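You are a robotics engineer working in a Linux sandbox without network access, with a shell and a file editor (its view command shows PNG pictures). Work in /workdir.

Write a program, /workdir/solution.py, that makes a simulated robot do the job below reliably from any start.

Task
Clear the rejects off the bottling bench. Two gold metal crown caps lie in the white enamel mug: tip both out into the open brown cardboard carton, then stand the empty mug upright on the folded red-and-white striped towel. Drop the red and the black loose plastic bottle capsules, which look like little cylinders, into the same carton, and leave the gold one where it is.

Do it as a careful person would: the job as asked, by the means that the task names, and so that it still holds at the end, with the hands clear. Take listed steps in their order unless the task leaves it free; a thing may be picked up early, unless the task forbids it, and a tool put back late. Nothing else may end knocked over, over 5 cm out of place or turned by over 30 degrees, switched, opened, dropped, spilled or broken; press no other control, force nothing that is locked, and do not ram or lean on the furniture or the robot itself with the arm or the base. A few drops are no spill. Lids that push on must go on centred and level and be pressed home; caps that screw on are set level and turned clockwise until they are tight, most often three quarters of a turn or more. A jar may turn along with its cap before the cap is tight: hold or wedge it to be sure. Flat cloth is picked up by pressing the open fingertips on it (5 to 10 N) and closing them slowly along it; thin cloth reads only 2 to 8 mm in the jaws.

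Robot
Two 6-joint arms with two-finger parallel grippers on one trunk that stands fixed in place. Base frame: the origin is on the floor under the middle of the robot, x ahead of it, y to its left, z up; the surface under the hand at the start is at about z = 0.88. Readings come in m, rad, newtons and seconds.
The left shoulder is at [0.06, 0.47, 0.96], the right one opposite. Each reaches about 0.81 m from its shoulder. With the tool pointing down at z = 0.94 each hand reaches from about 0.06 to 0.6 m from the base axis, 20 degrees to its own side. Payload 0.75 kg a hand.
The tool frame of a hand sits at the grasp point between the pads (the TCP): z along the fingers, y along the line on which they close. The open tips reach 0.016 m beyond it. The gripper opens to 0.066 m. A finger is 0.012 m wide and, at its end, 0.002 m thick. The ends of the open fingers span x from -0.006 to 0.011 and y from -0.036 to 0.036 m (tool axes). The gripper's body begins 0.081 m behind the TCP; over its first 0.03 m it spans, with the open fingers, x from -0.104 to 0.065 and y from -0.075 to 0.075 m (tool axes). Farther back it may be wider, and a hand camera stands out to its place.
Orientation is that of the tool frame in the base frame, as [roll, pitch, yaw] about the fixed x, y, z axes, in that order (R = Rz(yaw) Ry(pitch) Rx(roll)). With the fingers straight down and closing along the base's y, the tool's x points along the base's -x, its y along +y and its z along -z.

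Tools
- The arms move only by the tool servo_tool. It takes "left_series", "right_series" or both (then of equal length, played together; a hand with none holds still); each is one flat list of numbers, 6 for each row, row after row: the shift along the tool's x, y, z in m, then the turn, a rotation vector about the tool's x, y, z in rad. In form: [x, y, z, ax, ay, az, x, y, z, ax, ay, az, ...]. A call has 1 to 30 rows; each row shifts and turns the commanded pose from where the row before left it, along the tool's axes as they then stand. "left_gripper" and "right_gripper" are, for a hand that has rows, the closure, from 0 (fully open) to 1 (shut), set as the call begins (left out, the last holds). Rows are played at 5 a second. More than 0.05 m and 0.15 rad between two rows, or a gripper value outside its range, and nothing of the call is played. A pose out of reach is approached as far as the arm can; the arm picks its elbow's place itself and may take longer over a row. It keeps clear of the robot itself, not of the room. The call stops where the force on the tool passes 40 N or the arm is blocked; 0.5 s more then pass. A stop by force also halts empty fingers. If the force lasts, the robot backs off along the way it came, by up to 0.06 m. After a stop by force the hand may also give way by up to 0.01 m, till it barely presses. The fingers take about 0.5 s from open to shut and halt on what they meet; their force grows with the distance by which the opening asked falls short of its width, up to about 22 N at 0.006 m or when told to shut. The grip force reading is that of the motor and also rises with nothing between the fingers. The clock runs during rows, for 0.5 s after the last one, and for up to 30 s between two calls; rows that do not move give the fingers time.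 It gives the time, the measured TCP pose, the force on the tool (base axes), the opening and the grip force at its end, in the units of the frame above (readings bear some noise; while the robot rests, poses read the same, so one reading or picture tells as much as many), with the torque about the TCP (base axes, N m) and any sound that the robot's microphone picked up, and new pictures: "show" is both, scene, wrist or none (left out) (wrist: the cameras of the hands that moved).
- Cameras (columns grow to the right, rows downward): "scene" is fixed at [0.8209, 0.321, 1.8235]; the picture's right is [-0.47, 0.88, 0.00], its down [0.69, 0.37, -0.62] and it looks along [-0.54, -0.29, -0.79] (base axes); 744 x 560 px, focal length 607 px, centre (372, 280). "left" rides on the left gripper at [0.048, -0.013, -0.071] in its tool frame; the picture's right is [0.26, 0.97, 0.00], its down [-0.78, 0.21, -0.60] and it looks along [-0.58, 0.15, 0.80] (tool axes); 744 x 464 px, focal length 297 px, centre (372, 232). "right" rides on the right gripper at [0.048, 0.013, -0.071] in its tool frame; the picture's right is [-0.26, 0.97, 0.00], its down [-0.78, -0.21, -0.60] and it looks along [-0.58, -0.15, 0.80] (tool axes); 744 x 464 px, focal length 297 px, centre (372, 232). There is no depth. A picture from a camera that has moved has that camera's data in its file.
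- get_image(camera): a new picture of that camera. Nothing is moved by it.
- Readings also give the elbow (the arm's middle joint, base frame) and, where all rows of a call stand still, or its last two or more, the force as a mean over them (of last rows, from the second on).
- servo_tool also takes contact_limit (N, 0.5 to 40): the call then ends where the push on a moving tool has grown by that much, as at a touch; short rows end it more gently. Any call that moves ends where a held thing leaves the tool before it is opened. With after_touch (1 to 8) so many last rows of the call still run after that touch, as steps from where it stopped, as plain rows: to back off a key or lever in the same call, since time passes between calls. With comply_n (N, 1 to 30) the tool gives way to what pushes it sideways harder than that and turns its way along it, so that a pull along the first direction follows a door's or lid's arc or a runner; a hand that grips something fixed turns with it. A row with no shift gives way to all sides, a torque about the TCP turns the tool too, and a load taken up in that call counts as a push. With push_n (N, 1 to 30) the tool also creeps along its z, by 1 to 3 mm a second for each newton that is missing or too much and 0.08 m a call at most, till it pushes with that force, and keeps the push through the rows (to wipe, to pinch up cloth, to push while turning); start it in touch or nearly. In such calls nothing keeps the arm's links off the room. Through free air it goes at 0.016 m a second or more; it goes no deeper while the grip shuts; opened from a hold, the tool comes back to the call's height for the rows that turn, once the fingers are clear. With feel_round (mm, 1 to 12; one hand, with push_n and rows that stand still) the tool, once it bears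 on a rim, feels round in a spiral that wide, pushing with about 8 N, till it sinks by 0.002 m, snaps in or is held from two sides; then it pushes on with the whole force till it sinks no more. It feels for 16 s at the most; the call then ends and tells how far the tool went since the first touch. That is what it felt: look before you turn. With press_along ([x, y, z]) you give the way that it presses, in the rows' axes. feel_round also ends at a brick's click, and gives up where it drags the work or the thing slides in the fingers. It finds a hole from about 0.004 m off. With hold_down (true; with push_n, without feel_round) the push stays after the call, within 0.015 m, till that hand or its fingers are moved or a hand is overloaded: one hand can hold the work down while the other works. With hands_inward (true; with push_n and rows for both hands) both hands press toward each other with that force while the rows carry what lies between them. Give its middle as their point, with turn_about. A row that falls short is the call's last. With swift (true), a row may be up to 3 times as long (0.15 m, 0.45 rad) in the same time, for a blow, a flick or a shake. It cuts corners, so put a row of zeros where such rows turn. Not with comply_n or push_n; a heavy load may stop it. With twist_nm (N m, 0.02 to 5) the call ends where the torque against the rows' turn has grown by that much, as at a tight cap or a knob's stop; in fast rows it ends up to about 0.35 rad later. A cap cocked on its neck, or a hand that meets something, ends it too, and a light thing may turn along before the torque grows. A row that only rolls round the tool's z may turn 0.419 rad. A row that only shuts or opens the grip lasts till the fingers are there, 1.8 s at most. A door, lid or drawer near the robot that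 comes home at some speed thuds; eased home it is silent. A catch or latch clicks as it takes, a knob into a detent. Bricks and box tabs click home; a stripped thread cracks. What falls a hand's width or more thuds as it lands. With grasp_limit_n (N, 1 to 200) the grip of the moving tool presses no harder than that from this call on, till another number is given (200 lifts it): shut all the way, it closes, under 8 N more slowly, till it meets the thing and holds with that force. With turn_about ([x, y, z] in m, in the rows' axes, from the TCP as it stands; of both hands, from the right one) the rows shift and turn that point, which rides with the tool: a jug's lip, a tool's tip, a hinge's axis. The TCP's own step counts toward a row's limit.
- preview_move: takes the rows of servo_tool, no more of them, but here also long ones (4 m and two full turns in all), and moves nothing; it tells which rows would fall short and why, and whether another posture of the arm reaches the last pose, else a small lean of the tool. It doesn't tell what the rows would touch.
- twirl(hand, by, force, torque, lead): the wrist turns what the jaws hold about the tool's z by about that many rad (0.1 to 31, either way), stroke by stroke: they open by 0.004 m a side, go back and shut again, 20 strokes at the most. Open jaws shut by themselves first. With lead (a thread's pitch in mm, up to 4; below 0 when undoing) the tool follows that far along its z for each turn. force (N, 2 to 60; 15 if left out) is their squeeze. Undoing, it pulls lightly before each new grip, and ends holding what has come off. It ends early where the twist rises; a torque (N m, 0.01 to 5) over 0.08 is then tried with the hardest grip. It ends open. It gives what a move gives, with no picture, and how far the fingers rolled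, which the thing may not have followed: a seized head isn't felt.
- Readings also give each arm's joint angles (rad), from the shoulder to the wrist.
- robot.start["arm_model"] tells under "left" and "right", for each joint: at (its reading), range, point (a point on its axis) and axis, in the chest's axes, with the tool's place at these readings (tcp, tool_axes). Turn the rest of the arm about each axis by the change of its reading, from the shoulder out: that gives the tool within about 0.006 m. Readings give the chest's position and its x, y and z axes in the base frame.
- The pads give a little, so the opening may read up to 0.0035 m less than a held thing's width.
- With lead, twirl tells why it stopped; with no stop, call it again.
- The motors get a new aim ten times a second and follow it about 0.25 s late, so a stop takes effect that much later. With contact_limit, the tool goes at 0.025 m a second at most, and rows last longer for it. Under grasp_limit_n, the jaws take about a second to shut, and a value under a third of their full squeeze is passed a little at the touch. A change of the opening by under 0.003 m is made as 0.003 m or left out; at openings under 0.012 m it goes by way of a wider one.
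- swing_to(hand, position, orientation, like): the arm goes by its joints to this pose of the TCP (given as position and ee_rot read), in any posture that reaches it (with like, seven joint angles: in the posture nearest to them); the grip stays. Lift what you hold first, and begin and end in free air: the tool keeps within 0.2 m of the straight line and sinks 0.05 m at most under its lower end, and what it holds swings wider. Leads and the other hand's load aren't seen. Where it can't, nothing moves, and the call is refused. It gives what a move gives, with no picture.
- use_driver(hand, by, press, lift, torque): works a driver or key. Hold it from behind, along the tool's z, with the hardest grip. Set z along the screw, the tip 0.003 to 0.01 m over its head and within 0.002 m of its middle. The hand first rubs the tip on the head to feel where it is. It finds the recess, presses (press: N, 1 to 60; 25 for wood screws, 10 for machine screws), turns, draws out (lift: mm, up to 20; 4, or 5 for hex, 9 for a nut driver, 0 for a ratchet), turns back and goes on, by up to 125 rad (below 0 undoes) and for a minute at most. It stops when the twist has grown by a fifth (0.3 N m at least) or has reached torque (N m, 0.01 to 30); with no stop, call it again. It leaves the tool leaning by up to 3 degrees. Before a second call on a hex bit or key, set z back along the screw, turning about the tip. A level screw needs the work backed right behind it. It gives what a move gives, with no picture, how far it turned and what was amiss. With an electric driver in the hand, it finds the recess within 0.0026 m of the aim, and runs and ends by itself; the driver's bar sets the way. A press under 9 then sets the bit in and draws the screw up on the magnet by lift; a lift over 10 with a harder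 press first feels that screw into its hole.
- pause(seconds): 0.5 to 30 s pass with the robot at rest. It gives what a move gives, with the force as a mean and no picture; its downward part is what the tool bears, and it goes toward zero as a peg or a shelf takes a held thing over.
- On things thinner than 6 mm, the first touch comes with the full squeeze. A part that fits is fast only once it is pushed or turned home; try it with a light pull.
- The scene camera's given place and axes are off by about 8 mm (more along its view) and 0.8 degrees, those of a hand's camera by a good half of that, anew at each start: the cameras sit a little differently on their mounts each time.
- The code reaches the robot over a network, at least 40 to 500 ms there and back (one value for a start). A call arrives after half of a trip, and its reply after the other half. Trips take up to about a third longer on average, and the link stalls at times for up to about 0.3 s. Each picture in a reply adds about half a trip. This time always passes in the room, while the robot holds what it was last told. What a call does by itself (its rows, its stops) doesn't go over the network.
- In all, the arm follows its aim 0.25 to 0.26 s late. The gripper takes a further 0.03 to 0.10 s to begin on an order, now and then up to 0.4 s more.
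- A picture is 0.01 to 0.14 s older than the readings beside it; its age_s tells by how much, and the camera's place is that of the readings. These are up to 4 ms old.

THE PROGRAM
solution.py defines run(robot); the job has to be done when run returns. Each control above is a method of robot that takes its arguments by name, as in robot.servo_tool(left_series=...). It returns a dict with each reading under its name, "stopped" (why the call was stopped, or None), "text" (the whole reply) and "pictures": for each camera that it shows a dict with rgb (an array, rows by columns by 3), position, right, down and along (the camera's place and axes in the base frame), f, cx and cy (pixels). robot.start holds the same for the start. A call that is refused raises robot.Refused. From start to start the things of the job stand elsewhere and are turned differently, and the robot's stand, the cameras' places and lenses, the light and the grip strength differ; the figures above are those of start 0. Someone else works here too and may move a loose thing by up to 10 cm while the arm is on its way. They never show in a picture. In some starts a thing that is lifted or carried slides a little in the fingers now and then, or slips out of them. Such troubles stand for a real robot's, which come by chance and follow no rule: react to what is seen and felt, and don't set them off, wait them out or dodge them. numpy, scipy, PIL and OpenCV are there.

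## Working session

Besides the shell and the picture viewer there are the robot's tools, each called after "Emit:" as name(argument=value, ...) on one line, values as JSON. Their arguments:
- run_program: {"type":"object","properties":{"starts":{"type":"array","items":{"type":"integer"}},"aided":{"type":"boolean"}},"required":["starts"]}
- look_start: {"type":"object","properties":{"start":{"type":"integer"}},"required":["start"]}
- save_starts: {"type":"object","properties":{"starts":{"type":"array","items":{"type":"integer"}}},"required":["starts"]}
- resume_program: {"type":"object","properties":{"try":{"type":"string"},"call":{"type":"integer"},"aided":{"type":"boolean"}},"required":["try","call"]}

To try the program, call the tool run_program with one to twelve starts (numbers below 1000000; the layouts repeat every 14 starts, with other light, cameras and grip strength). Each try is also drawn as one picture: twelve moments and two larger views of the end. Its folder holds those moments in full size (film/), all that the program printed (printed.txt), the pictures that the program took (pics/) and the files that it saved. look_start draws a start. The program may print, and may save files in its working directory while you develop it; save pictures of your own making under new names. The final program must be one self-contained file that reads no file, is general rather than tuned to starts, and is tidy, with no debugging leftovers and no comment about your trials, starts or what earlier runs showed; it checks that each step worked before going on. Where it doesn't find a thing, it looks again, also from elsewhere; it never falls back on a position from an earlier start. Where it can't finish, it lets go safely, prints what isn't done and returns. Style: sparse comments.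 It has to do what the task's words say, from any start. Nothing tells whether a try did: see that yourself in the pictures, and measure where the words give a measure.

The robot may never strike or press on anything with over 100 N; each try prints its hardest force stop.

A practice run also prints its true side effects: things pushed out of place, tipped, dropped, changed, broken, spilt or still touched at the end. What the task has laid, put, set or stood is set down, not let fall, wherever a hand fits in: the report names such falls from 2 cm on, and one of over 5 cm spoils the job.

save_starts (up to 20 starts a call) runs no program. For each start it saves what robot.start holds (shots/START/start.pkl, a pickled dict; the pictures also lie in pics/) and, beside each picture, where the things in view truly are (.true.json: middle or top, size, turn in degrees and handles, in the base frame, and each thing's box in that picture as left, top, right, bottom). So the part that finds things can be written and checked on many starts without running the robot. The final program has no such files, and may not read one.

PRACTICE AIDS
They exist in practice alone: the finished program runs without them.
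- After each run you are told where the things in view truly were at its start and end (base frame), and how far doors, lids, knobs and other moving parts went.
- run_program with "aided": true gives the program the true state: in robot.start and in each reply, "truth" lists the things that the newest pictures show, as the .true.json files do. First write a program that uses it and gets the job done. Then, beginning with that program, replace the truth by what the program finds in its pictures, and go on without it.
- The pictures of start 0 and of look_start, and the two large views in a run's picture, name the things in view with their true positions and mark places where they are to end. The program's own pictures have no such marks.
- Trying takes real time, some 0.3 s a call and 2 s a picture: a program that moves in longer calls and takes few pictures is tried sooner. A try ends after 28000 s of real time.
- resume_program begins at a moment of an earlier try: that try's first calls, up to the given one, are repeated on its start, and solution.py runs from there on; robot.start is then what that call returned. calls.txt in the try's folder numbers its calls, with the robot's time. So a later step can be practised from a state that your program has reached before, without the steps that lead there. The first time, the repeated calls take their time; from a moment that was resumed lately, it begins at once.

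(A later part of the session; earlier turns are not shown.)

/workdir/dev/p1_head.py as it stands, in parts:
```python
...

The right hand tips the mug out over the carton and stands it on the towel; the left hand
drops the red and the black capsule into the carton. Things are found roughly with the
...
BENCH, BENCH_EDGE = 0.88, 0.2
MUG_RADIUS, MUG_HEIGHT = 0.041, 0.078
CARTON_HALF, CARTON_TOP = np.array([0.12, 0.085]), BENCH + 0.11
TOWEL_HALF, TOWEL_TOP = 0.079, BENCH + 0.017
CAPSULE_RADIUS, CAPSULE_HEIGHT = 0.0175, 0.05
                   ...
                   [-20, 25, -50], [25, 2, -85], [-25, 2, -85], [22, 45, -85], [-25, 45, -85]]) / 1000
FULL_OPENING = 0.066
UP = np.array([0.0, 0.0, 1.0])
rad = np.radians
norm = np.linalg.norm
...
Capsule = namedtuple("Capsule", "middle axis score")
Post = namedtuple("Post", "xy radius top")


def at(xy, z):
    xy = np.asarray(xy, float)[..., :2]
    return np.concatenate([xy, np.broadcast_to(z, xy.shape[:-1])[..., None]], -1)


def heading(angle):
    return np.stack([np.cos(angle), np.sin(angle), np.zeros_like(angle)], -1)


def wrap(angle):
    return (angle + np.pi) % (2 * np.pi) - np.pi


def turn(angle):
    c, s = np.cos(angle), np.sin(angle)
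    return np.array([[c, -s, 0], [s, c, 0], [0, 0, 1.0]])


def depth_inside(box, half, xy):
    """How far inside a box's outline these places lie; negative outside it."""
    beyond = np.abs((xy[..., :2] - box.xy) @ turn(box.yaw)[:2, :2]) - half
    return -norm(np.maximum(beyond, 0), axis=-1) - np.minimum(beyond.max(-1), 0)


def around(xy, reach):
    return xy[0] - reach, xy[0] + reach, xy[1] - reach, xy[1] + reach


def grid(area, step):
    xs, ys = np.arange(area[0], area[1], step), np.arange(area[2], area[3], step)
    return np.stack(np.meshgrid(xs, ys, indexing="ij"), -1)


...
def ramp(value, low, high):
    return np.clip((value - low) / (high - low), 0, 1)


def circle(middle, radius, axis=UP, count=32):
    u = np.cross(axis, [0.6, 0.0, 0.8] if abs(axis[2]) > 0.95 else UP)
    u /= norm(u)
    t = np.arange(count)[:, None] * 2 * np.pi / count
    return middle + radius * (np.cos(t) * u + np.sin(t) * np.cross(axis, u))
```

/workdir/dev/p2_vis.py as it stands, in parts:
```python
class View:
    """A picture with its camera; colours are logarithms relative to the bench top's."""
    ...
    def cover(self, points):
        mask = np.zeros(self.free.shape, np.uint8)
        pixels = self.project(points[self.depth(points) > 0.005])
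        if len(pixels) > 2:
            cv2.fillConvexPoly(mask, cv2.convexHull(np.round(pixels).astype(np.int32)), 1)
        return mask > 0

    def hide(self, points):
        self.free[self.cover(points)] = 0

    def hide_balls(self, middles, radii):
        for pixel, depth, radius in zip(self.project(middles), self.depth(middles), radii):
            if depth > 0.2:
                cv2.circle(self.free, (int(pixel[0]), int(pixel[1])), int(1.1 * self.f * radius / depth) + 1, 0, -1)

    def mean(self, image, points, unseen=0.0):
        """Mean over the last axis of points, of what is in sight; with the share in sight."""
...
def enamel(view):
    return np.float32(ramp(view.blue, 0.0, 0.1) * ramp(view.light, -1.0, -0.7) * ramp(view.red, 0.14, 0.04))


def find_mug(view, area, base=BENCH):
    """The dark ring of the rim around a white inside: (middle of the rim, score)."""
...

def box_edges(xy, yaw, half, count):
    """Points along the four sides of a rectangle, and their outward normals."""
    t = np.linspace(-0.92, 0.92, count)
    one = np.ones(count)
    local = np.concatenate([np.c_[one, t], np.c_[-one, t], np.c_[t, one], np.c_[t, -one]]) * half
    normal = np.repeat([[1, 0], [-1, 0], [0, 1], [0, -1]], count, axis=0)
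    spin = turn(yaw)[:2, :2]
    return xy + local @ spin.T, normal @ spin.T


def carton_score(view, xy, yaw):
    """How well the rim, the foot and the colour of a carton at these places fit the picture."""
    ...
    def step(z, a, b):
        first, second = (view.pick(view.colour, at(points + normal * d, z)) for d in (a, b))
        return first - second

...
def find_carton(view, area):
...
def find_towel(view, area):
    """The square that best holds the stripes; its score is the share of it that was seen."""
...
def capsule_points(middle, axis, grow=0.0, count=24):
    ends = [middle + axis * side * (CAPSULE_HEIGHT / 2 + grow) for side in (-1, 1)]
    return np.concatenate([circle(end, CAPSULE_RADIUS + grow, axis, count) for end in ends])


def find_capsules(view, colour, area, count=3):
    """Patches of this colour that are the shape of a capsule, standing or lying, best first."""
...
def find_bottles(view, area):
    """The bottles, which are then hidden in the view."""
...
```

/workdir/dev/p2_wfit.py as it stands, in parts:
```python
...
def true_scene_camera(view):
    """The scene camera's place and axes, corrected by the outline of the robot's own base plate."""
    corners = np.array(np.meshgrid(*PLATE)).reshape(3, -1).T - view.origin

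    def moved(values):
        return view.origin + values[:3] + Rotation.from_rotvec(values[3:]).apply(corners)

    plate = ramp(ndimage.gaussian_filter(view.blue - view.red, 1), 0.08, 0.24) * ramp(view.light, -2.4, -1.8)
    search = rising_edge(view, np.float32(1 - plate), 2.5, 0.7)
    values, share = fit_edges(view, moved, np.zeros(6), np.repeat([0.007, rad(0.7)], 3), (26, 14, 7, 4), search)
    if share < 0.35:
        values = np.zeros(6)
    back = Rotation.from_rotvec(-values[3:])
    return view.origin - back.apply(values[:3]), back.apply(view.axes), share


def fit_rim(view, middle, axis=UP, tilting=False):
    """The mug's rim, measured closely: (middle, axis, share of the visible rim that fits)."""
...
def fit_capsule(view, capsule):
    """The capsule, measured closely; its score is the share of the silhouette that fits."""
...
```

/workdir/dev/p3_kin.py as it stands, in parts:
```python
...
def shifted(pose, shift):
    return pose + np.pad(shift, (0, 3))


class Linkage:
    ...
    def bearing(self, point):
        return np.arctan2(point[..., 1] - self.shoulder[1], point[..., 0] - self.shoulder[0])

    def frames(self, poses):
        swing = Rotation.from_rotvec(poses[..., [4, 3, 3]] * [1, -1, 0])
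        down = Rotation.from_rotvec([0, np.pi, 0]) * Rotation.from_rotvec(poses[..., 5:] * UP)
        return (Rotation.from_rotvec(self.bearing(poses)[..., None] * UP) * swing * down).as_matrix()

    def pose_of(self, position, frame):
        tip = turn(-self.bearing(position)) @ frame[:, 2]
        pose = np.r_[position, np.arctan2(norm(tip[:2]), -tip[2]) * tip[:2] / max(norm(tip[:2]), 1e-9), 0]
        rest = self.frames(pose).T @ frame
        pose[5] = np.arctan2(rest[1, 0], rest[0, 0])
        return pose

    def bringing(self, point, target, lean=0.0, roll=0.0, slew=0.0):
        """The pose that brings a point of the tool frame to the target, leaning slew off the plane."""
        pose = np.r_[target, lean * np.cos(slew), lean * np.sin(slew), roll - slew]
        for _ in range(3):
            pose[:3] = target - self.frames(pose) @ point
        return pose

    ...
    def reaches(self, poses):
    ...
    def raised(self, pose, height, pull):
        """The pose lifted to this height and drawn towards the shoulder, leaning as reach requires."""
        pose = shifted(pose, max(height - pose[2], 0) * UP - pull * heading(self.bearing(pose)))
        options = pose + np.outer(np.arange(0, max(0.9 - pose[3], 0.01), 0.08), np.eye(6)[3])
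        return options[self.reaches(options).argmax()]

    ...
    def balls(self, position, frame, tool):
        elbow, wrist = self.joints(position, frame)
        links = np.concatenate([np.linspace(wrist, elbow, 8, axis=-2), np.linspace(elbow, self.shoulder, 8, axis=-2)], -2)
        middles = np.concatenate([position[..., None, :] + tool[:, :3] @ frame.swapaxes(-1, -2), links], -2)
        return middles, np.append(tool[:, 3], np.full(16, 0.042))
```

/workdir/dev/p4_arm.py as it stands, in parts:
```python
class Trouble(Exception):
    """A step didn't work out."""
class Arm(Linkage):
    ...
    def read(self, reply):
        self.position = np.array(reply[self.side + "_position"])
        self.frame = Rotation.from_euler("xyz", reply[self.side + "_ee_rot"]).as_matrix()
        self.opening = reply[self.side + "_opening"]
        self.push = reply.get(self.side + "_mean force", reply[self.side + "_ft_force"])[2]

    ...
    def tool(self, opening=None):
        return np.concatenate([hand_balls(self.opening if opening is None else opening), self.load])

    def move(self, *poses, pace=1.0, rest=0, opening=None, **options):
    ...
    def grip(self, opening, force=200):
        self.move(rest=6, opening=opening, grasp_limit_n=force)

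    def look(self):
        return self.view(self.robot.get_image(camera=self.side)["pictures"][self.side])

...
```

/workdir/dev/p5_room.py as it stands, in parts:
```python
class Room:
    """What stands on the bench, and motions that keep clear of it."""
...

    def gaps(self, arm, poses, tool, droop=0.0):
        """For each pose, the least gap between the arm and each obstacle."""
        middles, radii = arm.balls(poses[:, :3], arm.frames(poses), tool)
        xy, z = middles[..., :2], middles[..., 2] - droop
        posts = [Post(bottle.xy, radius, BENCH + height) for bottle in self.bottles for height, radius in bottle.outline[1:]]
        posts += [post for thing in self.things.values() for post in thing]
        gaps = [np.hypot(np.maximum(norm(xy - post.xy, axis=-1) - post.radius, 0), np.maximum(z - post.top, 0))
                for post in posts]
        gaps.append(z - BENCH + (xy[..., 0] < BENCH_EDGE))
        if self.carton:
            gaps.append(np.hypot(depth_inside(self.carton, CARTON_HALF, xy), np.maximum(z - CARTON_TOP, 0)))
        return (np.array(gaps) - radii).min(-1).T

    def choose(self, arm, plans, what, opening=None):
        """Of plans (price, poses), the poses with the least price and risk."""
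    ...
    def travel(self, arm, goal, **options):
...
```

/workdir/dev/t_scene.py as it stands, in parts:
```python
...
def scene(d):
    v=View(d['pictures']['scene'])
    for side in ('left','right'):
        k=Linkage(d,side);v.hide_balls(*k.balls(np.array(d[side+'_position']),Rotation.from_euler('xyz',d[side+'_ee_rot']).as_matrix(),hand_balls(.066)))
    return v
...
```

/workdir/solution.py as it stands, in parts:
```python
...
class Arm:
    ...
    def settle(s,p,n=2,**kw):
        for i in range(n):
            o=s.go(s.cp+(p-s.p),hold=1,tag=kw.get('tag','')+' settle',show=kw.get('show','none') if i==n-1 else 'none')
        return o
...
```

```bash
cd /workdir/dev; python3 - <<'E'
p='/workdir/dev/p1_head.py';s=open(p).read()
s=s.replace('Post = namedtuple("Post", "xy radius top")\n','Mug = namedtuple("Mug", "rim axis handle")\nPost = namedtuple("Post", "xy radius top")\n')
s=s.replace('FULL_OPENING = 0.066\n','FULL_OPENING = 0.066\nWORK_AREA = (0.22, 0.68, -0.72, 0.66)\n')
open(p,'w').write(s)
p='/workdir/dev/p5_room.py';s=open(p).read()
s=s.replace('''        posts = [Post(bottle.xy, radius, BENCH + height) for bottle in self.bottles for height, radius in bottle.outline[1:]]
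''','''        posts = [Post(bottle.xy, radius, BENCH + height) for bottle in self.bottles
                 for height, radius in ((0.2, 0.0375), (0.3, 0.02))]
''')
s=s.replace('''    def gaps(self''','''    def note_bottles(self, view, area):
        """Takes in the bottles that a view shows, and forgets those that it shows to be gone."""
        heights = np.linspace(0.02, 0.11, 8)[:, None] * UP
        dark = np.float32(view.light < -0.25)
        old = [bottle for bottle in self.bottles if view.mean(dark, at(bottle.xy, BENCH) + heights, 1)[0] > 0.5]
        new = find_bottles(view, area)
        self.bottles = new + [bottle for bottle in old if all(norm(bottle.xy - other.xy) > 0.06 for other in new)]

    def gaps(self''')
open(p,'w').write(s)
p='/workdir/dev/p2_vis.py';s=open(p).read()
s=s.replace('''def box_edges(''','''def mug_points(rim, axis=UP, radius=MUG_RADIUS + 0.003):
    return np.concatenate([circle(rim - depth * axis, radius, axis) for depth in (0, MUG_HEIGHT)])


def find_handle(view, rim):
    """The direction in which white enamel sticks out of the mug, or might do so unseen."""
    spokes = heading(rad(np.arange(0, 360, 5)))
    white = enamel(view) * ~view.cover(mug_points(rim))
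    score = view.mean(white, rim - 0.008 * UP + spokes[:, None] * np.linspace(0.05, 0.07, 6)[:, None], 0.3)[0]
    return spokes[ndimage.uniform_filter1d(score, 3, mode="wrap").argmax()]


def gold_share(view, rim):
    """How much of the mug's mouth, seen from above, shows gold."""
    mouth = view.cover(circle(rim, MUG_RADIUS - 0.004)) & (view.free > 0)
    white = np.percentile(view.blue[mouth], 75)
    return float(((view.blue < white - 0.25) & (view.light > -1.3))[mouth].mean())


def box_points(box, half, top):
    corners = box.xy + (np.array([[1, 1], [1, -1], [-1, -1], [-1, 1]]) * half) @ turn(box.yaw)[:2, :2].T
    return np.concatenate([at(corners, BENCH), at(corners, top)])


def box_edges(''')
open(p,'w').write(s)
E
cat > p6_job.py <<'E'
class Job:
    def __init__(self, robot):
        self.robot, self.room = robot, Room()
        self.left, self.right = Arm(robot, "left"), Arm(robot, "right")
        self.scene_camera = self.scene_colour = self.towel = None
        self.mug, self.mug_full, self.tipped = None, True, False
        self.grasps = {}

    # Looking

    def scene(self):
        """A view from the scene camera with the robot masked; keeps track of the carton."""
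        picture = self.robot.get_image(camera="scene")["pictures"]["scene"]
        view = View(picture, self.scene_colour)
        if self.scene_camera:
            view.origin, view.axes = self.scene_camera
        for arm in (self.left, self.right):
            view.hide_balls(*arm.balls(arm.position, arm.frame, arm.tool()))
        self.track_carton(view)
        if self.room.carton:
            view.hide(box_points(self.room.carton, CARTON_HALF + 0.003, CARTON_TOP))
        if not self.scene_camera:
            self.scene_camera, self.scene_colour = true_scene_camera(view), view.bench_colour
            self.room.carton = None
            return self.scene()
        return view

    def track_carton(self, view):
        known = self.room.carton
        if known and carton_score(view, known.xy, known.yaw) > 0.75 * known.score:
            return
        found = find_carton(view, around(known.xy, 0.12) if known else (0.24, 0.66, -0.3, 0.4))
        if found.score > 0.4:
            self.room.carton = found

    def survey(self):
        """Notes where the scene camera shows the things; returns likely places by name."""
        view, places = self.scene(), {}
        rim, score = find_mug(view, WORK_AREA[:3] + (0.25,), BENCH + 0.008)
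        if score > 0.15:
            places["mug"] = [rim[:2]]
            view.hide(mug_points(rim, radius=0.06))
        towel = find_towel(view, WORK_AREA[:3] + (-0.1,))
        if towel.score > 0.4:
            self.towel = towel
        if self.towel:
            view.hide(box_points(self.towel, TOWEL_HALF + 0.005, TOWEL_TOP))
        self.room.note_bottles(view, (0.3, 0.76, -0.45, 0.75))
        for colour in ("red", "black"):
            found = find_capsules(view, colour, WORK_AREA[:2] + (-0.2, WORK_AREA[3]))
            places[colour] = [capsule.middle[:2] for capsule in found if capsule.score > 0.3]
        print("survey", self.room.carton, self.towel, [b.xy for b in self.room.bottles], places)
        return places

    def overlook(self, arm, target, distance, leans):
        plans = [(0.3 * abs(lean - leans[0]) + 0.1 * abs(roll) + abs(back - distance),
                  [arm.bringing([-0.02, 0, back], target, lean, roll)])
                 for lean in leans for roll in rad([0, -30, 30, -60, 60]) for back in (distance, distance + 0.06)]
        pose, = self.room.choose(arm, plans, "look at the bench", FULL_OPENING)
        self.room.travel(arm, pose, rest=1, opening=FULL_OPENING)

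    def seek(self, arm, name, guesses, height, leans, find):
        """Looks at the guessed places, then over the arm's side of the bench, till find
        returns (place, result) from nearly above the place."""
        sweep = [(x, y * np.sign(arm.shoulder[1])) for y in (0.3, 0.46, 0.14, -0.02) for x in (0.3, 0.42, 0.54)]
        for xy in [*guesses, *sweep]:
            for _ in range(3):
                try:
                    self.overlook(arm, at(xy, height), 0.17, leans)
                except Trouble as trouble:
                    print("seek", trouble)
                    break
                found = find(arm.look(), xy)
                if found is None:
                    break
                if norm(found[0][:2] - xy) < 0.035:
                    return found[1]
                xy = found[0][:2]
        raise Trouble(f"the {name} wasn't found")

    def measure_mug(self, view, xy, reach):
        rim, score = find_mug(view, around(xy, reach), BENCH + 0.008)
        if score > 0.4:
            rim, _, share = fit_rim(view, rim)
            print("mug", rim, round(score, 2), round(share, 2))
            if share > 0.55:
                return rim
        return None

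    def inspect_mug(self, guesses):
        """Finds the mug from above; notes whether it holds caps, and tells if it stands on the towel."""
        def find(view, xy):
            rim = self.measure_mug(view, xy, 0.16)
            return None if rim is None else (rim, (rim, view))

        rim, view = self.seek(self.right, "mug", guesses, BENCH + MUG_HEIGHT, rad([0, 10, 20, 30, 40]), find)
        self.mug = Mug(rim, UP, find_handle(view, rim))
        self.mug_full = not self.tipped or gold_share(view, rim) > 0.012
        print("handle", self.mug.handle, "gold", gold_share(view, rim))
        self.room.things["mug"] = [Post(rim[:2], MUG_RADIUS + 0.003, rim[2]),
                                   Post((rim + 0.058 * self.mug.handle)[:2], 0.018, rim[2])]
        view.hide(np.concatenate([mug_points(rim), mug_points(rim + 0.06 * self.mug.handle, radius=0.016)]))
        towel = find_towel(view, around(rim, 0.1))
        print("towel", towel, depth_inside(towel, TOWEL_HALF, rim))
        return towel.score > 0.25 and depth_inside(towel, TOWEL_HALF, rim) > MUG_RADIUS + 0.005

    # Handling

    def close_in(self, arm, hover, grasp, place, measure, opening):
        """Takes the open fingers to the grasp, following the thing as the hand camera sees it."""
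        self.room.travel(arm, hover)
        shift = np.zeros(3)
        for pose, leeway in ((hover, 0.03), (grasp, 0.012)):
            arm.move(shifted(pose, shift), pace=0.5, rest=1, opening=opening if pose is grasp else None)
            arm.settle()
            seen = measure(arm.look(), place + shift, pose is hover)
            print("close in", None if seen is None else seen - place - shift, arm.pose[:3] - arm.position)
            if seen is None or norm(seen - place - shift) > leeway:
                arm.move(shifted(hover, shift))
                raise Trouble("the thing isn't where it was")
            if norm(seen - place - shift) > 0.003:
                shift = seen - place
                arm.move(shifted(pose, shift), rest=1)
                arm.settle()
        return seen

    def lower(self, arm, pose):
        """Lowers what the hand holds till it stands, which should be at about this pose."""
        arm.move(shifted(pose, 0.04 * UP), pace=0.7, rest=1)
        arm.settle(0.005)
        arm.move(shifted(pose, 0.012 * UP), pace=0.4, rest=3)
        free = arm.push
        for _ in range(14):
            height = arm.position[2]
            arm.move(shifted(arm.pose, -0.004 * UP), rest=2)
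            print("lower", arm.position - pose[:3], arm.push)
            if arm.push > free + 7 and height - arm.position[2] < 0.002:
                arm.move(shifted(arm.pose, 0.005 * UP))
                return
            free = min(free, arm.push)
        raise Trouble("nothing was felt under the load")

    def let_go(self, arm, opening, rise):
        arm.grip(opening)
        arm.load = np.zeros((0, 4))
        self.grasps.pop(arm.side, None)
        arm.move(arm.raised(arm.pose, arm.pose[2] + rise, 0), pace=0.6)

    def park(self, arm):
        self.room.travel(arm, np.r_[0.27, 0.58 * np.sign(arm.shoulder[1]), 1.14, 0.1, 0, 0], opening=FULL_OPENING)

    # The mug

    def held_mug(self):
        """The mug in the right hand's tool frame, as its camera shows it; None if it isn't there."""
        arm = self.right
        if arm.side not in self.grasps:
            return None
        mug = self.grasps[arm.side]
        rim, axis, share = fit_rim(arm.look(), arm.position + arm.frame @ mug.rim, arm.frame @ mug.axis, tilting=True)
        print("held", (rim - arm.position) @ arm.frame, axis @ arm.frame, round(share, 2), arm.opening)
        if share < 0.4:
            return None
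        mug = self.grasps[arm.side] = Mug((rim - arm.position) @ arm.frame, axis @ arm.frame, mug.handle)
        middle = mug.rim - mug.axis * MUG_HEIGHT / 2
        arm.load = np.array([[*middle, 0.058], [*(middle + 0.052 * mug.handle), 0.032]])
        return mug

    def pick_mug(self):
        """Pinches the rim from above, with one finger inside."""
        arm, mug = self.right, self.mug
        self.room.things["mug"] = self.room.things["mug"][1:]
        rim = np.array([0.003, -MUG_RADIUS, -0.015])
        plans = []
        for lean in rad([0, 8, 16]):
            for roll in rad(np.arange(-100, 61, 10)):
                grasp = arm.bringing(rim, mug.rim, lean, roll)
                plans.append((3 * lean + 0.15 * abs(roll + 0.3), [arm.raised(grasp, grasp[2] + 0.06, 0), grasp]))
        hover, grasp = self.room.choose(arm, plans, "the mug's rim", 0.046)
        print("grasp", grasp)

        def measure(view, place, afar):
            if afar:
                return self.measure_mug(view, place, 0.05)
            place, _, share = fit_rim(view, place)
            return place if share > 0.45 else None

        place = self.close_in(arm, hover, grasp, mug.rim, measure, 0.046)
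        arm.grip(0)
        del self.room.things["mug"]
        axis = arm.frame[2] * [1, 0, 1]
        rim[[0, 2]] = ((place - arm.position) @ arm.frame)[[0, 2]]
        self.grasps[arm.side] = Mug(rim, axis / norm(axis), mug.handle @ arm.frame)
        arm.move(arm.raised(arm.pose, arm.pose[2] + 0.07, 0), pace=0.5, rest=1)

    def tipping(self, mug, target, height):
        """Poses that tip the mug, hanging under the fingers, so that the caps land at the target."""
        arm, poses, miss = self.right, [], 0.0
        for lean in rad(np.arange(80, 151, 10)):
            pose = np.r_[target, height + 0.06 * ramp(lean, 1.8, 2.4), lean, 0, rad(45)]
            for _ in range(3):
                frame = arm.frames(pose)
                axis = frame @ mug.axis
                down = axis * axis[2] - UP
                lip = frame @ mug.rim + MUG_RADIUS * down / norm(down)
                pose[:2] = target - lip[:2] - THROW * axis[:2] / norm(axis[:2])
            options = pose - np.outer(np.arange(0, 0.15, 0.005), np.r_[heading(arm.bearing(pose)), 0, 0, 0])
            poses.append(options[arm.reaches(options).argmax()])
            if axis[2] > np.cos(rad(125)):
                miss = poses[-1][:2] - pose[:2]
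            if axis[2] < np.cos(rad(135)):
                break
        return poses, depth_inside(self.room.carton, CARTON_HALF, target + miss)

    def tip_mug(self, mug):
        arm = self.right
        for _ in range(3):
            carton, plans = self.room.carton, []
            for offset in grid(around((0, 0), 0.041), 0.02).reshape(-1, 2):
                for height in (1.15, 1.17, 1.19, 1.22):
                    poses, margin = self.tipping(mug, carton.xy + offset, height)
                    if margin > 0.035:
                        plans.append((12 * (CARTON_HALF[1] - margin) + 2 * norm(offset) + 4 * (height - 1.15), poses))
            poses = self.room.choose(arm, plans, "tip the mug over the carton")
            ready = arm.bringing(np.zeros(3), poses[0][:3] - 0.06 * heading(arm.bearing(poses[0])) + 0.02 * UP, rad(55), rad(45))
            self.room.travel(arm, ready, pace=0.8)
            arm.move(poses[0], pace=0.6, rest=1)
            arm.settle(0.006)
            self.scene()
            if norm(self.room.carton.xy - carton.xy) < 0.012 and abs(np.sin(self.room.carton.yaw - carton.yaw)) < 0.15:
                print("tip", np.array(poses), carton)
                try:
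                    arm.move(*poses[1:], pace=0.4, rest=4)
                    self.tipped, self.mug_full = True, False
                finally:
                    arm.move(*[pose for pose in poses[::-1] if pose[3] < arm.pose[3]], ready)
                return
            arm.move(ready)
        raise Trouble("the carton didn't stay in its place")

    def standing(self, mug, xy, surface):
        """The pose that stands the held mug upright at this place."""
        arm, plans = self.right, []
        tilt = np.cross(mug.axis, -UP)
        upright = Rotation.from_rotvec(tilt * np.arcsin(norm(tilt)) / max(norm(tilt), 1e-9)).as_matrix()
        for roll in rad(np.arange(-90, 61, 15)):
            frame = arm.frames(np.r_[xy, 0, 0, 0, roll]) @ upright
            pose = arm.pose_of(at(xy, surface + MUG_HEIGHT) - frame @ mug.rim, frame)
            if arm.reaches(pose):
                plans.append((0.15 * abs(roll), [arm.raised(pose, pose[2] + 0.09, 0), shifted(pose, 0.04 * UP)]))
        above, near = self.room.choose(arm, plans, "stand the mug down")
        return above, shifted(near, -0.04 * UP)

    def stand_mug(self):
        arm = self.right
        for _ in range(3):
            towel, mug = self.towel, self.held_mug()
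            if mug is None:
                raise Trouble("the mug slipped out of the fingers")
            above, pose = self.standing(mug, towel.xy, TOWEL_TOP)
            if norm(arm.pose[:3] - above[:3]) < 0.015:
                self.lower(arm, pose)
                self.let_go(arm, 0.04, 0.07)
                self.mug = Mug(at(towel.xy, TOWEL_TOP + MUG_HEIGHT), UP, arm.frame @ mug.handle)
                self.room.things["mug"] = [Post(towel.xy, 0.075, TOWEL_TOP + MUG_HEIGHT)]
                return
            self.room.travel(arm, above, rest=1)
            seen = find_towel(self.scene(), around(towel.xy, 0.12))
            print("towel", seen, towel)
            if seen.score > 0.25 and norm(seen.xy - towel.xy) > 0.02:
                self.towel = seen

    def clear_mug(self):
        mug = self.held_mug()
        if mug is None:
            if self.right.side in self.grasps:
                self.let_go(self.right, 0.04, 0.05)
            guesses = [self.mug.rim[:2]] if self.mug else self.survey().get("mug", [])
            if self.inspect_mug(guesses) and not self.mug_full:
                return True
            self.pick_mug()
        elif self.mug_full:
            self.tip_mug(mug)
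        else:
            self.stand_mug()
        return False

    # The capsules

    def measure_capsule(self, view, colour, xy, reach):
        area = np.clip(around(xy, reach), np.repeat(WORK_AREA[::2], 2), np.repeat(WORK_AREA[1::2], 2))
        for rough in find_capsules(view, colour, area):
            capsule = fit_capsule(view, rough)
            print(colour, rough, capsule)
            if (rough.score > 0.55 and capsule.score > 0.6 and abs(capsule.middle[2] - rough.middle[2]) < 0.025
                    and depth_inside(self.room.carton, CARTON_HALF, capsule.middle) < 0):
                return capsule
        return None

    def pick_capsule(self, colour):
        arm = self.left
        places = self.survey()
        for other in ("red", "black"):
            self.room.things[other] = [Post(xy, CAPSULE_RADIUS, BENCH + CAPSULE_HEIGHT) for xy in places[other][:1]]

        def find(view, xy):
            capsule = self.measure_capsule(view, colour, xy, 0.2)
            return capsule and (capsule.middle, (capsule, view))

        capsule, view = self.seek(arm, f"{colour} capsule", places[colour], BENCH + 0.025, rad([20, 10, 30, 40, 50]), find)
        for other in ("red", "black"):
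            near = self.measure_capsule(view, other, capsule.middle, 0.15)
            if near:
                self.room.things[other] = [Post(near.middle[:2], 0.022, BENCH + CAPSULE_HEIGHT)]
                view.hide(capsule_points(near.middle, near.axis, 0.004))
        del self.room.things[colour]
        view.hide(box_points(self.room.carton, CARTON_HALF + 0.012, CARTON_TOP))
        self.room.note_bottles(view, around(capsule.middle, 0.22))
        print("bottles", [b.xy for b in self.room.bottles])

        standing, plans = capsule.axis[2] > 0.5, []
        across = np.arctan2(capsule.axis[1], capsule.axis[0]) - arm.bearing(capsule.middle)
        for slew in rad(np.arange(-90, 91, 15)) if standing else wrap(across + np.array([0, np.pi])):
            for lean in rad(np.arange(0, 51, 10)):
                grasp = arm.bringing([0.003, 0, 0.006], capsule.middle, lean, slew=slew)
                hover = shifted(grasp, -0.065 * arm.frames(grasp)[:, 2])
                plans.append((0.2 * abs(slew) + 0.3 * abs(lean - 0.4), [hover, grasp, shifted(grasp, 0.05 * UP)]))
        hover, grasp, _ = self.room.choose(arm, plans, f"the {colour} capsule", FULL_OPENING)
        print("grasp", grasp)

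        def measure(view, place, afar):
            if afar:
                seen = self.measure_capsule(view, colour, place, 0.05)
                return seen and seen.middle
            seen = fit_capsule(view, capsule._replace(middle=place))
            return seen.middle if seen.score > 0.5 else None

        self.close_in(arm, hover, grasp, capsule.middle, measure, FULL_OPENING)
        arm.grip(0, force=10)
        self.grasps[arm.side] = arm.pose.copy()
        arm.load = np.array([[0.003, 0, 0.006, 0.031]])
        arm.move(shifted(arm.pose, 0.05 * UP), pace=0.6, rest=1)

    def holds_capsule(self):
        return self.left.side in self.grasps and 0.02 < self.left.opening < 0.055

    def drop_capsule(self):
        arm = self.left
        for _ in range(3):
            carton, plans = self.room.carton, []
            for offset in grid(around((0, 0), 0.041), 0.02).reshape(-1, 2):
                for lean in rad([15, 25, 35, 45]):
                    for height in (0.99, 1.02, 1.05):
                        pose = arm.bringing(np.zeros(3), at(carton.xy + offset, height), lean)
                        plans.append((4 * norm(offset) + 5 * (height - 0.99) + 0.2 * abs(lean - 0.5),
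                                      [arm.raised(pose, 1.08, 0), pose]))
            above, pose = self.room.choose(arm, plans, "the carton", 0.06)
            self.room.travel(arm, above, rest=1)
            self.scene()
            if norm(self.room.carton.xy - carton.xy) < 0.012 and abs(np.sin(self.room.carton.yaw - carton.yaw)) < 0.15:
                arm.move(pose, pace=0.7, rest=1)
                print("drop", pose, arm.position, arm.opening)
                if not self.holds_capsule():
                    raise Trouble("the capsule slipped out of the fingers")
                self.let_go(arm, 0.06, 0.09)
                return
        raise Trouble("the carton didn't stay in its place")

    def clear_capsule(self, colour):
        if self.holds_capsule():
            self.drop_capsule()
            return True
        if self.left.side in self.grasps:
            self.let_go(self.left, FULL_OPENING, 0.05)
        self.pick_capsule(colour)
        return False

    # The whole job

    def work(self, step, *arguments):
        """Repeats a step till it reports that it's done; returns what stood in the way, if anything."""
        troubles = []
        for _ in range(20):
            try:
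                if step(*arguments):
                    return None
            except Trouble as trouble:
                print("trouble:", trouble)
                troubles.append(str(trouble))
                if len(troubles) > 4:
                    break
        return troubles[-1] if troubles else "it didn't hold"

    def run(self):
        self.scene()
        self.park(self.left)
        print("mug:", self.work(self.clear_mug))
        self.park(self.right)
        for colour in ("red", "black"):
            print(colour, self.work(self.clear_capsule, colour))
        self.park(self.left)


def run(robot):
    Job(robot).run()
E
sed -i 's/^FULL_OPENING = 0.066$/FULL_OPENING = 0.066\nTHROW = 0.05/' p1_head.py
sed -i 's/return view.origin - back.apply(values\[:3\]), back.apply(view.axes), share/return view.origin - back.apply(values[:3]), back.apply(view.axes)/' p2_wfit.py
cat > dbg.py <<'E'


# ---- development wrapper
np.set_printoptions(precision=3, suppress=True, linewidth=200)
_run = run
def run(robot):
    import pickle, traceback, time
    log = []
    class Spy:
        start = robot.start
        Refused = robot.Refused
        def __getattr__(self, name):
            def call(**kw):
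                o = getattr(robot, name)(**kw)
                side = 'left' if 'left_series' in kw else 'right'
                ex = [l for l in o['text'].split('\n') if not l.startswith(('left_', 'right_', 'chest', 'clock')) and 'allow a turn' not in l]
                if name == 'servo_tool':
                    print(f'  #{len(log)+1} t={o["clock"]} {side[0]} n={len(kw[side+"_series"])//6} p={o[side+"_position"]} F={o[side+"_ft_force"]} op={o[side+"_opening"]} q={np.round(o[side+"_joint angles"],2)[3:]}', o['stopped'] or '', ex or '')
                else:
                    print(f'  #{len(log)+1} {name} {kw}', [t for t in ex if 'heard' in t] or '')
                log.append((name, {k: v for k, v in kw.items() if 'series' not in k}, {k: v for k, v in o.items() if k != 'pictures'}))
                return o
            return call
    try:
        _run(Spy())
    except Exception:
        print('CRASH', traceback.format_exc())
    print('cpu', time.process_time())
    pickle.dump((dict(robot.start, pictures=None), log), open('log.pkl', 'wb'))
E
cat > build.sh <<'E'
#!/bin/bash
cd /workdir; cat dev/p[0-9]_*.py > solution.py; [ "$1" = final ] || cat dev/dbg.py >> solution.py; python3 -m py_compile solution.py; wc -l solution.py
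E
chmod +x build.sh; ./build.sh
```

```text
1196 solution.py
```

Emit:
run_program(starts=[4], aided=true)

```text
start 4: the program ran to its end; ended at 102 s after 68 calls; force stops 0; side effects: mug tipped; mug was dropped, not set down; picture: runs/007_start4/film.png
truly, at the start (base frame, m): enamel mug middle [0.45, -0.171, 0.92], turned -90.0 degrees; empty waste carton middle [0.365, 0.07, 0.935], turned 86.0 degrees; crown cap middle [0.45, -0.173, 0.887], turned -90.0 degrees; folded tea towel middle [0.446, -0.424, 0.888], turned -151.0 degrees; shrink capsule middle [0.387, 0.257, 0.905], turned -52.0 degrees; shrink capsule middle [0.5, 0.428, 0.905], turned 145.0 degrees; corked bottle middle [0.64, 0.574, 1.03], turned -90.0 degrees; shrink capsule middle [0.64, 0.414, 0.905], turned -90.0 degrees; corked bottle middle [0.625, 0.244, 1.03], turned -90.0 degrees; wooden box lid middle [0.64, -0.506, 0.885], turned -90.0 degrees
truly, at the end (base frame, m): enamel mug middle [0.513, -0.232, 0.914], turned -128.0 degrees; empty waste carton middle [0.365, 0.07, 0.935], turned 86.0 degrees; folded tea towel middle [0.446, -0.424, 0.888], turned -151.0 degrees; shrink capsule middle [0.361, 0.077, 0.909], turned -41.0 degrees; shrink capsule middle [0.362, 0.075, 0.959], turned 104.0 degrees; corked bottle middle [0.64, 0.574, 1.03], turned -90.0 degrees
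truly, parts that move: ribbon drawer slides from 0 (shut) to 315 (open) mm: 0 at the start, 0 to 0 on the way, 0 at the end; sprung label roller slides from 0 (shut) to 22 (open) mm: -0 at the start, -0 to -0 on the way, -0 at the end; labeller roller arm turns from 0 (shut) to 52 (open) degrees: 0 at the start, 0 to 0 on the way, 0 at the end
, score=0.925)
black Capsule(middle=array([0.501, 0.423, 0.905]), axis=array([0., 0., 1.]), score=np.float64(0.8875785255432129)) Capsule(middle=array([0.503, 0.424, 0.903]), axis=array([0., 0., 1.]), score=0.9916666666666667)
bottles [array([0.639, 0.576]), array([0.62 , 0.246]), array([ 0.644, -0.074]), array([ 0.644, -0.182]), array([0.576, 0.622])]
grasp [0.504 0.423 0.909 0.349 0.    0.   ]
  #51 t=72.7 l n=4 p=[0.4779, 0.4296, 0.9685] F=[-3.0, -0.2, 5.0] op=0.066 q=[ 1.88  0.    0.88 -0.01]  
  #52 t=73.7 l n=2 p=[0.4787, 0.4289, 0.9687] F=[-1.8, -1.0, 6.0] op=0.066 q=[ 1.88  0.    0.87 -0.01]  
  #53 t=74.6 l n=2 p=[0.4804, 0.4263, 0.969] F=[-14.0, 2.6, -3.9] op=0.066 q=[ 1.87  0.    0.88 -0.  ]  
  #54 get_image {'camera': 'left'} 
black Capsule(middle=array([0.501, 0.427, 0.905]), axis=array([0., 0., 1.]), score=np.float64(0.7631370038477439)) Capsule(middle=array([0.501, 0.428, 0.904]), axis=array([0., 0., 1.]), score=0.9416666666666667)
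close in [-0.002  0.004  0.001] [ 0.001 -0.001  0.001]
  #55 t=75.8 l n=2 p=[0.4805, 0.4273, 0.9688] F=[-3.8, -0.6, -2.3] op=0.066 q=[ 1.87  0.    0.88 -0.01]  
  #56 t=76.8 l n=2 p=[0.4791, 0.4293, 0.9688] F=[-10.3, -0.8, -6.6] op=0.066 q=[ 1.87  0.    0.89 -0.01]  
  #57 t=77.8 l n=2 p=[0.48, 0.4293, 0.9711] F=[-8.7, -0.2, -5.8] op=0.066 q=[ 1.86  0.    0.9  -0.01]  
  #58 t=79.6 l n=6 p=[0.5041, 0.4268, 0.9197] F=[1.4, 0.5, 5.7] op=0.066 q=[ 1.88  0.    0.74 -0.01]  
  #59 t=80.5 l n=2 p=[0.5028, 0.4269, 0.9102] F=[1.5, -0.1, 7.1] op=0.066 q=[ 1.9   0.    0.71 -0.01]  
  #60 get_image {'camera': 'left'} 
close in [-0.001  0.002  0.002] [-0.001  0.001  0.   ]
  #61 t=84.8 l n=6 p=[0.5027, 0.4273, 0.9075] F=[-3.8, 0.5, 3.4] op=0.032 q=[ 1.9 -0.   0.7 -0. ]  
  #62 t=86.2 l n=4 p=[0.5004, 0.4278, 0.9397] F=[1.6, -0.3, -9.6] op=0.032 q=[ 1.82 -0.    0.86  0.  ]  
  #63 t=90.9 l n=20 p=[0.3623, 0.071, 1.0761] F=[2.6, -2.7, 7.0] op=0.0315 q=[ 1.32 -0.01  1.2   0.01]  
  #64 get_image {'camera': 'scene'} 
  #65 t=92.8 l n=6 p=[0.3605, 0.0713, 0.9881] F=[0.8, -1.3, 7.3] op=0.0315 q=[ 1.59 -0.01  0.9   0.  ]  
drop [0.364 0.07  0.99  0.436 0.    0.   ] [0.36  0.071 0.988] 0.0315
  #66 t=95.6 l n=6 p=[0.3609, 0.072, 0.9874] F=[4.7, -6.5, 3.2] op=0.0605 q=[ 1.59 -0.02  0.9   0.  ]  
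  #67 t=97.4 l n=6 p=[0.3635, 0.0712, 1.057] F=[-3.0, 2.5, -7.9] op=0.0605 q=[ 1.35 -0.02  1.17  0.01]  
black None
  #68 t=102.0 l n=20 p=[0.2675, 0.5788, 1.1353] F=[-7.6, -4.1, -10.3] op=0.066 q=[ 1.76  0.    1.73 -0.01]  
cpu 13.204774504
```

```bash
cd /workdir; head -75 runs/007_start4/printed.txt | cut -c1-330
```

```text
  #1 get_image {'camera': 'scene'} 
  #2 get_image {'camera': 'scene'} 
  #3 t=5.5 l n=7 p=[0.2725, 0.5812, 1.1377] F=[10.1, 4.9, 9.3] op=0.066 q=[ 1.72  0.    1.75 -0.  ]  
  #4 get_image {'camera': 'scene'} 
survey Box(xy=array([0.365, 0.071]), yaw=np.float64(1.509709802975095), score=0.7675060040193566) Box(xy=array([ 0.454, -0.419]), yaw=np.float64(0.5235987755982988), score=0.8232288956642151) [array([0.62 , 0.246]), array([ 0.636, -0.078]), array([ 0.64 , -0.182]), array([0.576, 0.622])] {'mug': [array([ 0.456, -0.154])], 'red':
  #5 t=10.1 r n=12 p=[0.4157, -0.187, 1.1218] F=[-15.3, -12.2, -13.7] op=0.066 q=[ 1.03 -0.    1.69  0.  ]  
  #6 get_image {'camera': 'right'} 
mug [ 0.439 -0.149  0.976] 0.88 0.93
handle [-0.087 -0.996  0.   ] gold 0.10388416455987129
towel Box(xy=array([ 0.439, -0.149]), yaw=0.0, score=0.0) 0.079
grasp [ 0.403 -0.128  0.961  0.     0.    -0.349]
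  #7 t=12.5 r n=7 p=[0.4049, -0.1303, 1.0241] F=[1.9, 1.6, 7.1] op=0.066 q=[ 1.05 -0.01  1.64 -0.35]  
  #8 t=13.4 r n=2 p=[0.4047, -0.1305, 1.0216] F=[3.2, 2.7, 6.3] op=0.066 q=[ 1.06 -0.01  1.63 -0.35]  
  #9 t=14.4 r n=2 p=[0.4027, -0.1289, 1.0206] F=[3.6, 1.5, 6.3] op=0.066 q=[ 1.06 -0.01  1.63 -0.35]  
  #10 get_image {'camera': 'right'} 
mug [ 0.441 -0.151  0.963] 0.72 0.9
close in [ 0.002 -0.003 -0.012] [0. 0. 0.]
  #11 t=15.5 r n=2 p=[0.4036, -0.1296, 1.0064] F=[4.1, 4.6, 5.8] op=0.066 q=[ 1.11 -0.01  1.59 -0.35]  
  #12 t=16.5 r n=2 p=[0.4047, -0.1311, 1.0058] F=[-1.0, 0.1, 2.3] op=0.066 q=[ 1.11 -0.01  1.59 -0.35]  
  #13 t=17.5 r n=2 p=[0.4044, -0.1314, 1.0064] F=[-11.6, -11.6, -7.6] op=0.066 q=[ 1.11 -0.01  1.59 -0.35]  
  #14 t=19.3 r n=6 p=[0.4058, -0.1304, 0.9559] F=[2.3, 1.5, 6.7] op=0.046 q=[ 1.26 -0.01  1.42 -0.35]  
  #15 t=20.2 r n=2 p=[0.4043, -0.1317, 0.9461] F=[3.3, 3.3, 6.4] op=0.046 q=[ 1.29 -0.01  1.39 -0.35]  
  #16 get_image {'camera': 'right'} 
close in [ 0.005 -0.006 -0.006] [0.001 0.001 0.002]
  #17 t=21.3 r n=2 p=[0.4079, -0.1378, 0.9402] F=[2.2, 4.2, 5.0] op=0.046 q=[ 1.31 -0.01  1.37 -0.35]  
  #18 t=22.3 r n=2 p=[0.4083, -0.1369, 0.9392] F=[-14.6, -13.6, -4.2] op=0.046 q=[ 1.31 -0.01  1.37 -0.35]  
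  #19 t=23.2 r n=2 p=[0.4087, -0.1377, 0.9408] F=[-11.1, -11.9, -3.1] op=0.046 q=[ 1.3  -0.01  1.38 -0.35]  
  #20 t=25.2 r n=6 p=[0.4089, -0.1375, 0.9409] F=[-7.5, -6.6, -0.4] op=0.0032 q=[ 1.3  -0.01  1.38 -0.35]  
  #21 t=27.0 r n=6 p=[0.4121, -0.137, 1.0025] F=[-11.3, -9.9, -9.1] op=0.0032 q=[ 1.1  -0.01  1.6  -0.35]  
  #22 get_image {'camera': 'right'} 
held [ 0.004 -0.039 -0.019] [ 0.047  0.021 -0.999] 0.89 0.0032
trouble: there is no clear route for the right arm
  #23 get_image {'camera': 'right'} 
held [ 0.004 -0.04  -0.018] [ 0.045  0.041 -0.998] 0.88 0.0032
trouble: there is no clear route for the right arm
  #24 get_image {'camera': 'right'} 
held [ 0.004 -0.04  -0.018] [ 0.042  0.038 -0.998] 0.86 0.0032
trouble: there is no clear route for the right arm
  #25 get_image {'camera': 'right'} 
held [ 0.004 -0.04  -0.018] [ 0.043  0.038 -0.998] 0.86 0.0032
trouble: there is no clear route for the right arm
  #26 get_image {'camera': 'right'} 
held [ 0.004 -0.04  -0.018] [ 0.043  0.038 -0.998] 0.88 0.0032
trouble: there is no clear route for the right arm
mug: there is no clear route for the right arm
  #27 t=33.1 r n=18 p=[0.2728, -0.5783, 1.1371] F=[-0.9, 1.4, -8.5] op=0.0655 q=[ 1.73  0.    1.75 -0.01]  
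  #28 get_image {'camera': 'scene'} 
survey Box(xy=array([0.365, 0.071]), yaw=np.float64(1.509709802975095), score=0.7675060040193566) Box(xy=array([ 0.454, -0.419]), yaw=np.float64(0.5235987755982988), score=0.8214542865753174) [array([0.62 , 0.246]), array([ 0.644, -0.074]), array([ 0.644, -0.182]), array([0.576, 0.622])] {'mug': [array([ 0.554, -0.184])], 'red':
  #29 t=38.6 l n=16 p=[0.3185, 0.3023, 1.0574] F=[-5.8, 6.2, -1.2] op=0.066 q=[ 2.01 -0.01  1.18  0.  ]  
  #30 get_image {'camera': 'left'} 
red Capsule(middle=array([0.384, 0.251, 0.905]), axis=array([0., 0., 1.]), score=np.float64(0.9325107121467591)) Capsule(middle=array([0.386, 0.25 , 0.903]), axis=array([0., 0., 1.]), score=0.9833333333333333)
red Capsule(middle=array([0.385, 0.25 , 0.905]), axis=array([0., 0., 1.]), score=np.float64(0.914349594116211)) Capsule(middle=array([0.386, 0.25 , 0.903]), axis=array([0., 0., 1.]), score=0.975)
black Capsule(middle=array([0.493, 0.416, 0.905]), axis=array([0., 0., 1.]), score=np.float64(0.8022883319854737)) Capsule(middle=array([0.506, 0.423, 0.897]), axis=array([0., 0., 1.]), score=1.0)
bottles [array([0.62 , 0.246]), array([ 0.644, -0.074]), array([ 0.644, -0.182]), array([0.576, 0.622])]
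grasp [ 0.386  0.25   0.91   0.453 -0.262  0.524]
  #31 t=41.7 l n=7 p=[0.37, 0.2794, 0.9711] F=[-0.2, -0.1, 6.4] op=0.066 q=[ 2.17  0.46  0.78 -0.96]  
  #32 t=42.7 l n=2 p=[0.3704, 0.2803, 0.9704] F=[-1.5, -0.1, 5.1] op=0.066 q=[ 2.17  0.46  0.78 -0.97]  
  #33 t=43.6 l n=2 p=[0.3713, 0.2794, 0.9666] F=[-0.3, -0.6, 7.7] op=0.066 q=[ 2.17  0.47  0.77 -0.98]  
  #34 get_image {'camera': 'left'} 
red Capsule(middle=array([0.391, 0.253, 0.905]), axis=array([0., 0., 1.]), score=np.float64(0.9750768327713013)) Capsule(middle=array([0.389, 0.256, 0.908]), axis=array([0., 0., 1.]), score=0.8434137980143229)
close in [0.002 0.006 0.005] [ 0.  0. -0.]
  #35 t=44.9 l n=2 p=[0.3735, 0.2857, 0.9659] F=[-4.8, 0.1, -2.7] op=0.066 q=[ 2.17  0.47  0.78 -0.98]  
  #36 t=45.9 l n=2 p=[0.3739, 0.285, 0.9689] F=[-8.6, 2.8, -5.6] op=0.066 q=[ 2.16  0.47  0.79 -0.98]  
  #37 t=47.6 l n=6 p=[0.3908, 0.2565, 0.9163] F=[-5.7, 5.4, 4.3] op=0.066 q=[ 2.16  0.56  0.62 -1.08]  
  #38 t=48.7 l n=2 p=[0.3904, 0.2542, 0.9164] F=[-3.2, 0.3, 3.5] op=0.066 q=[ 2.16  0.56  0.61 -1.09]  
  #39 t=49.6 l n=2 p=[0.3886, 0.2545, 0.9144] F=[1.5, -1.4, 6.1] op=0.066 q=[ 2.16  0.56  0.62 -1.1 ]  
  #40 get_image {'camera': 'left'} 
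close in [-0.     0.002  0.   ] [-0.     0.001  0.   ]
  #41 t=53.5 l n=6 p=[0.3869, 0.2555, 0.9119] F=[-0.1, 2.4, 4.9] op=0.032 q=[ 2.17  0.57  0.61 -1.1 ]  
  #42 t=54.9 l n=4 p=[0.3835, 0.2577, 0.9478] F=[0.7, -0.6, -10.3] op=0.032 q=[ 2.1   0.47  0.76 -0.98]  
  #43 t=59.4 l n=19 p=[0.3625, 0.0744, 1.0744] F=[-9.2, 14.5, -6.7] op=0.032 q=[ 1.33 -0.    1.19 -0.  ]  
  #44 get_image {'camera': 'scene'} 
  #45 t=61.3 l n=6 p=[0.3616, 0.0731, 0.9908] F=[1.0, -1.4, 5.7] op=0.032 q=[ 1.58 -0.01  0.91  0.  ]  
drop [0.364 0.07  0.99  0.436 0.    0.   ] [0.362 0.073 0.991] 0.032
  #46 t=63.7 l n=6 p=[0.3619, 0.0735, 0.9905] F=[4.8, -4.8, 3.7] op=0.06 q=[ 1.58 -0.01  0.91  0.  ]  
```

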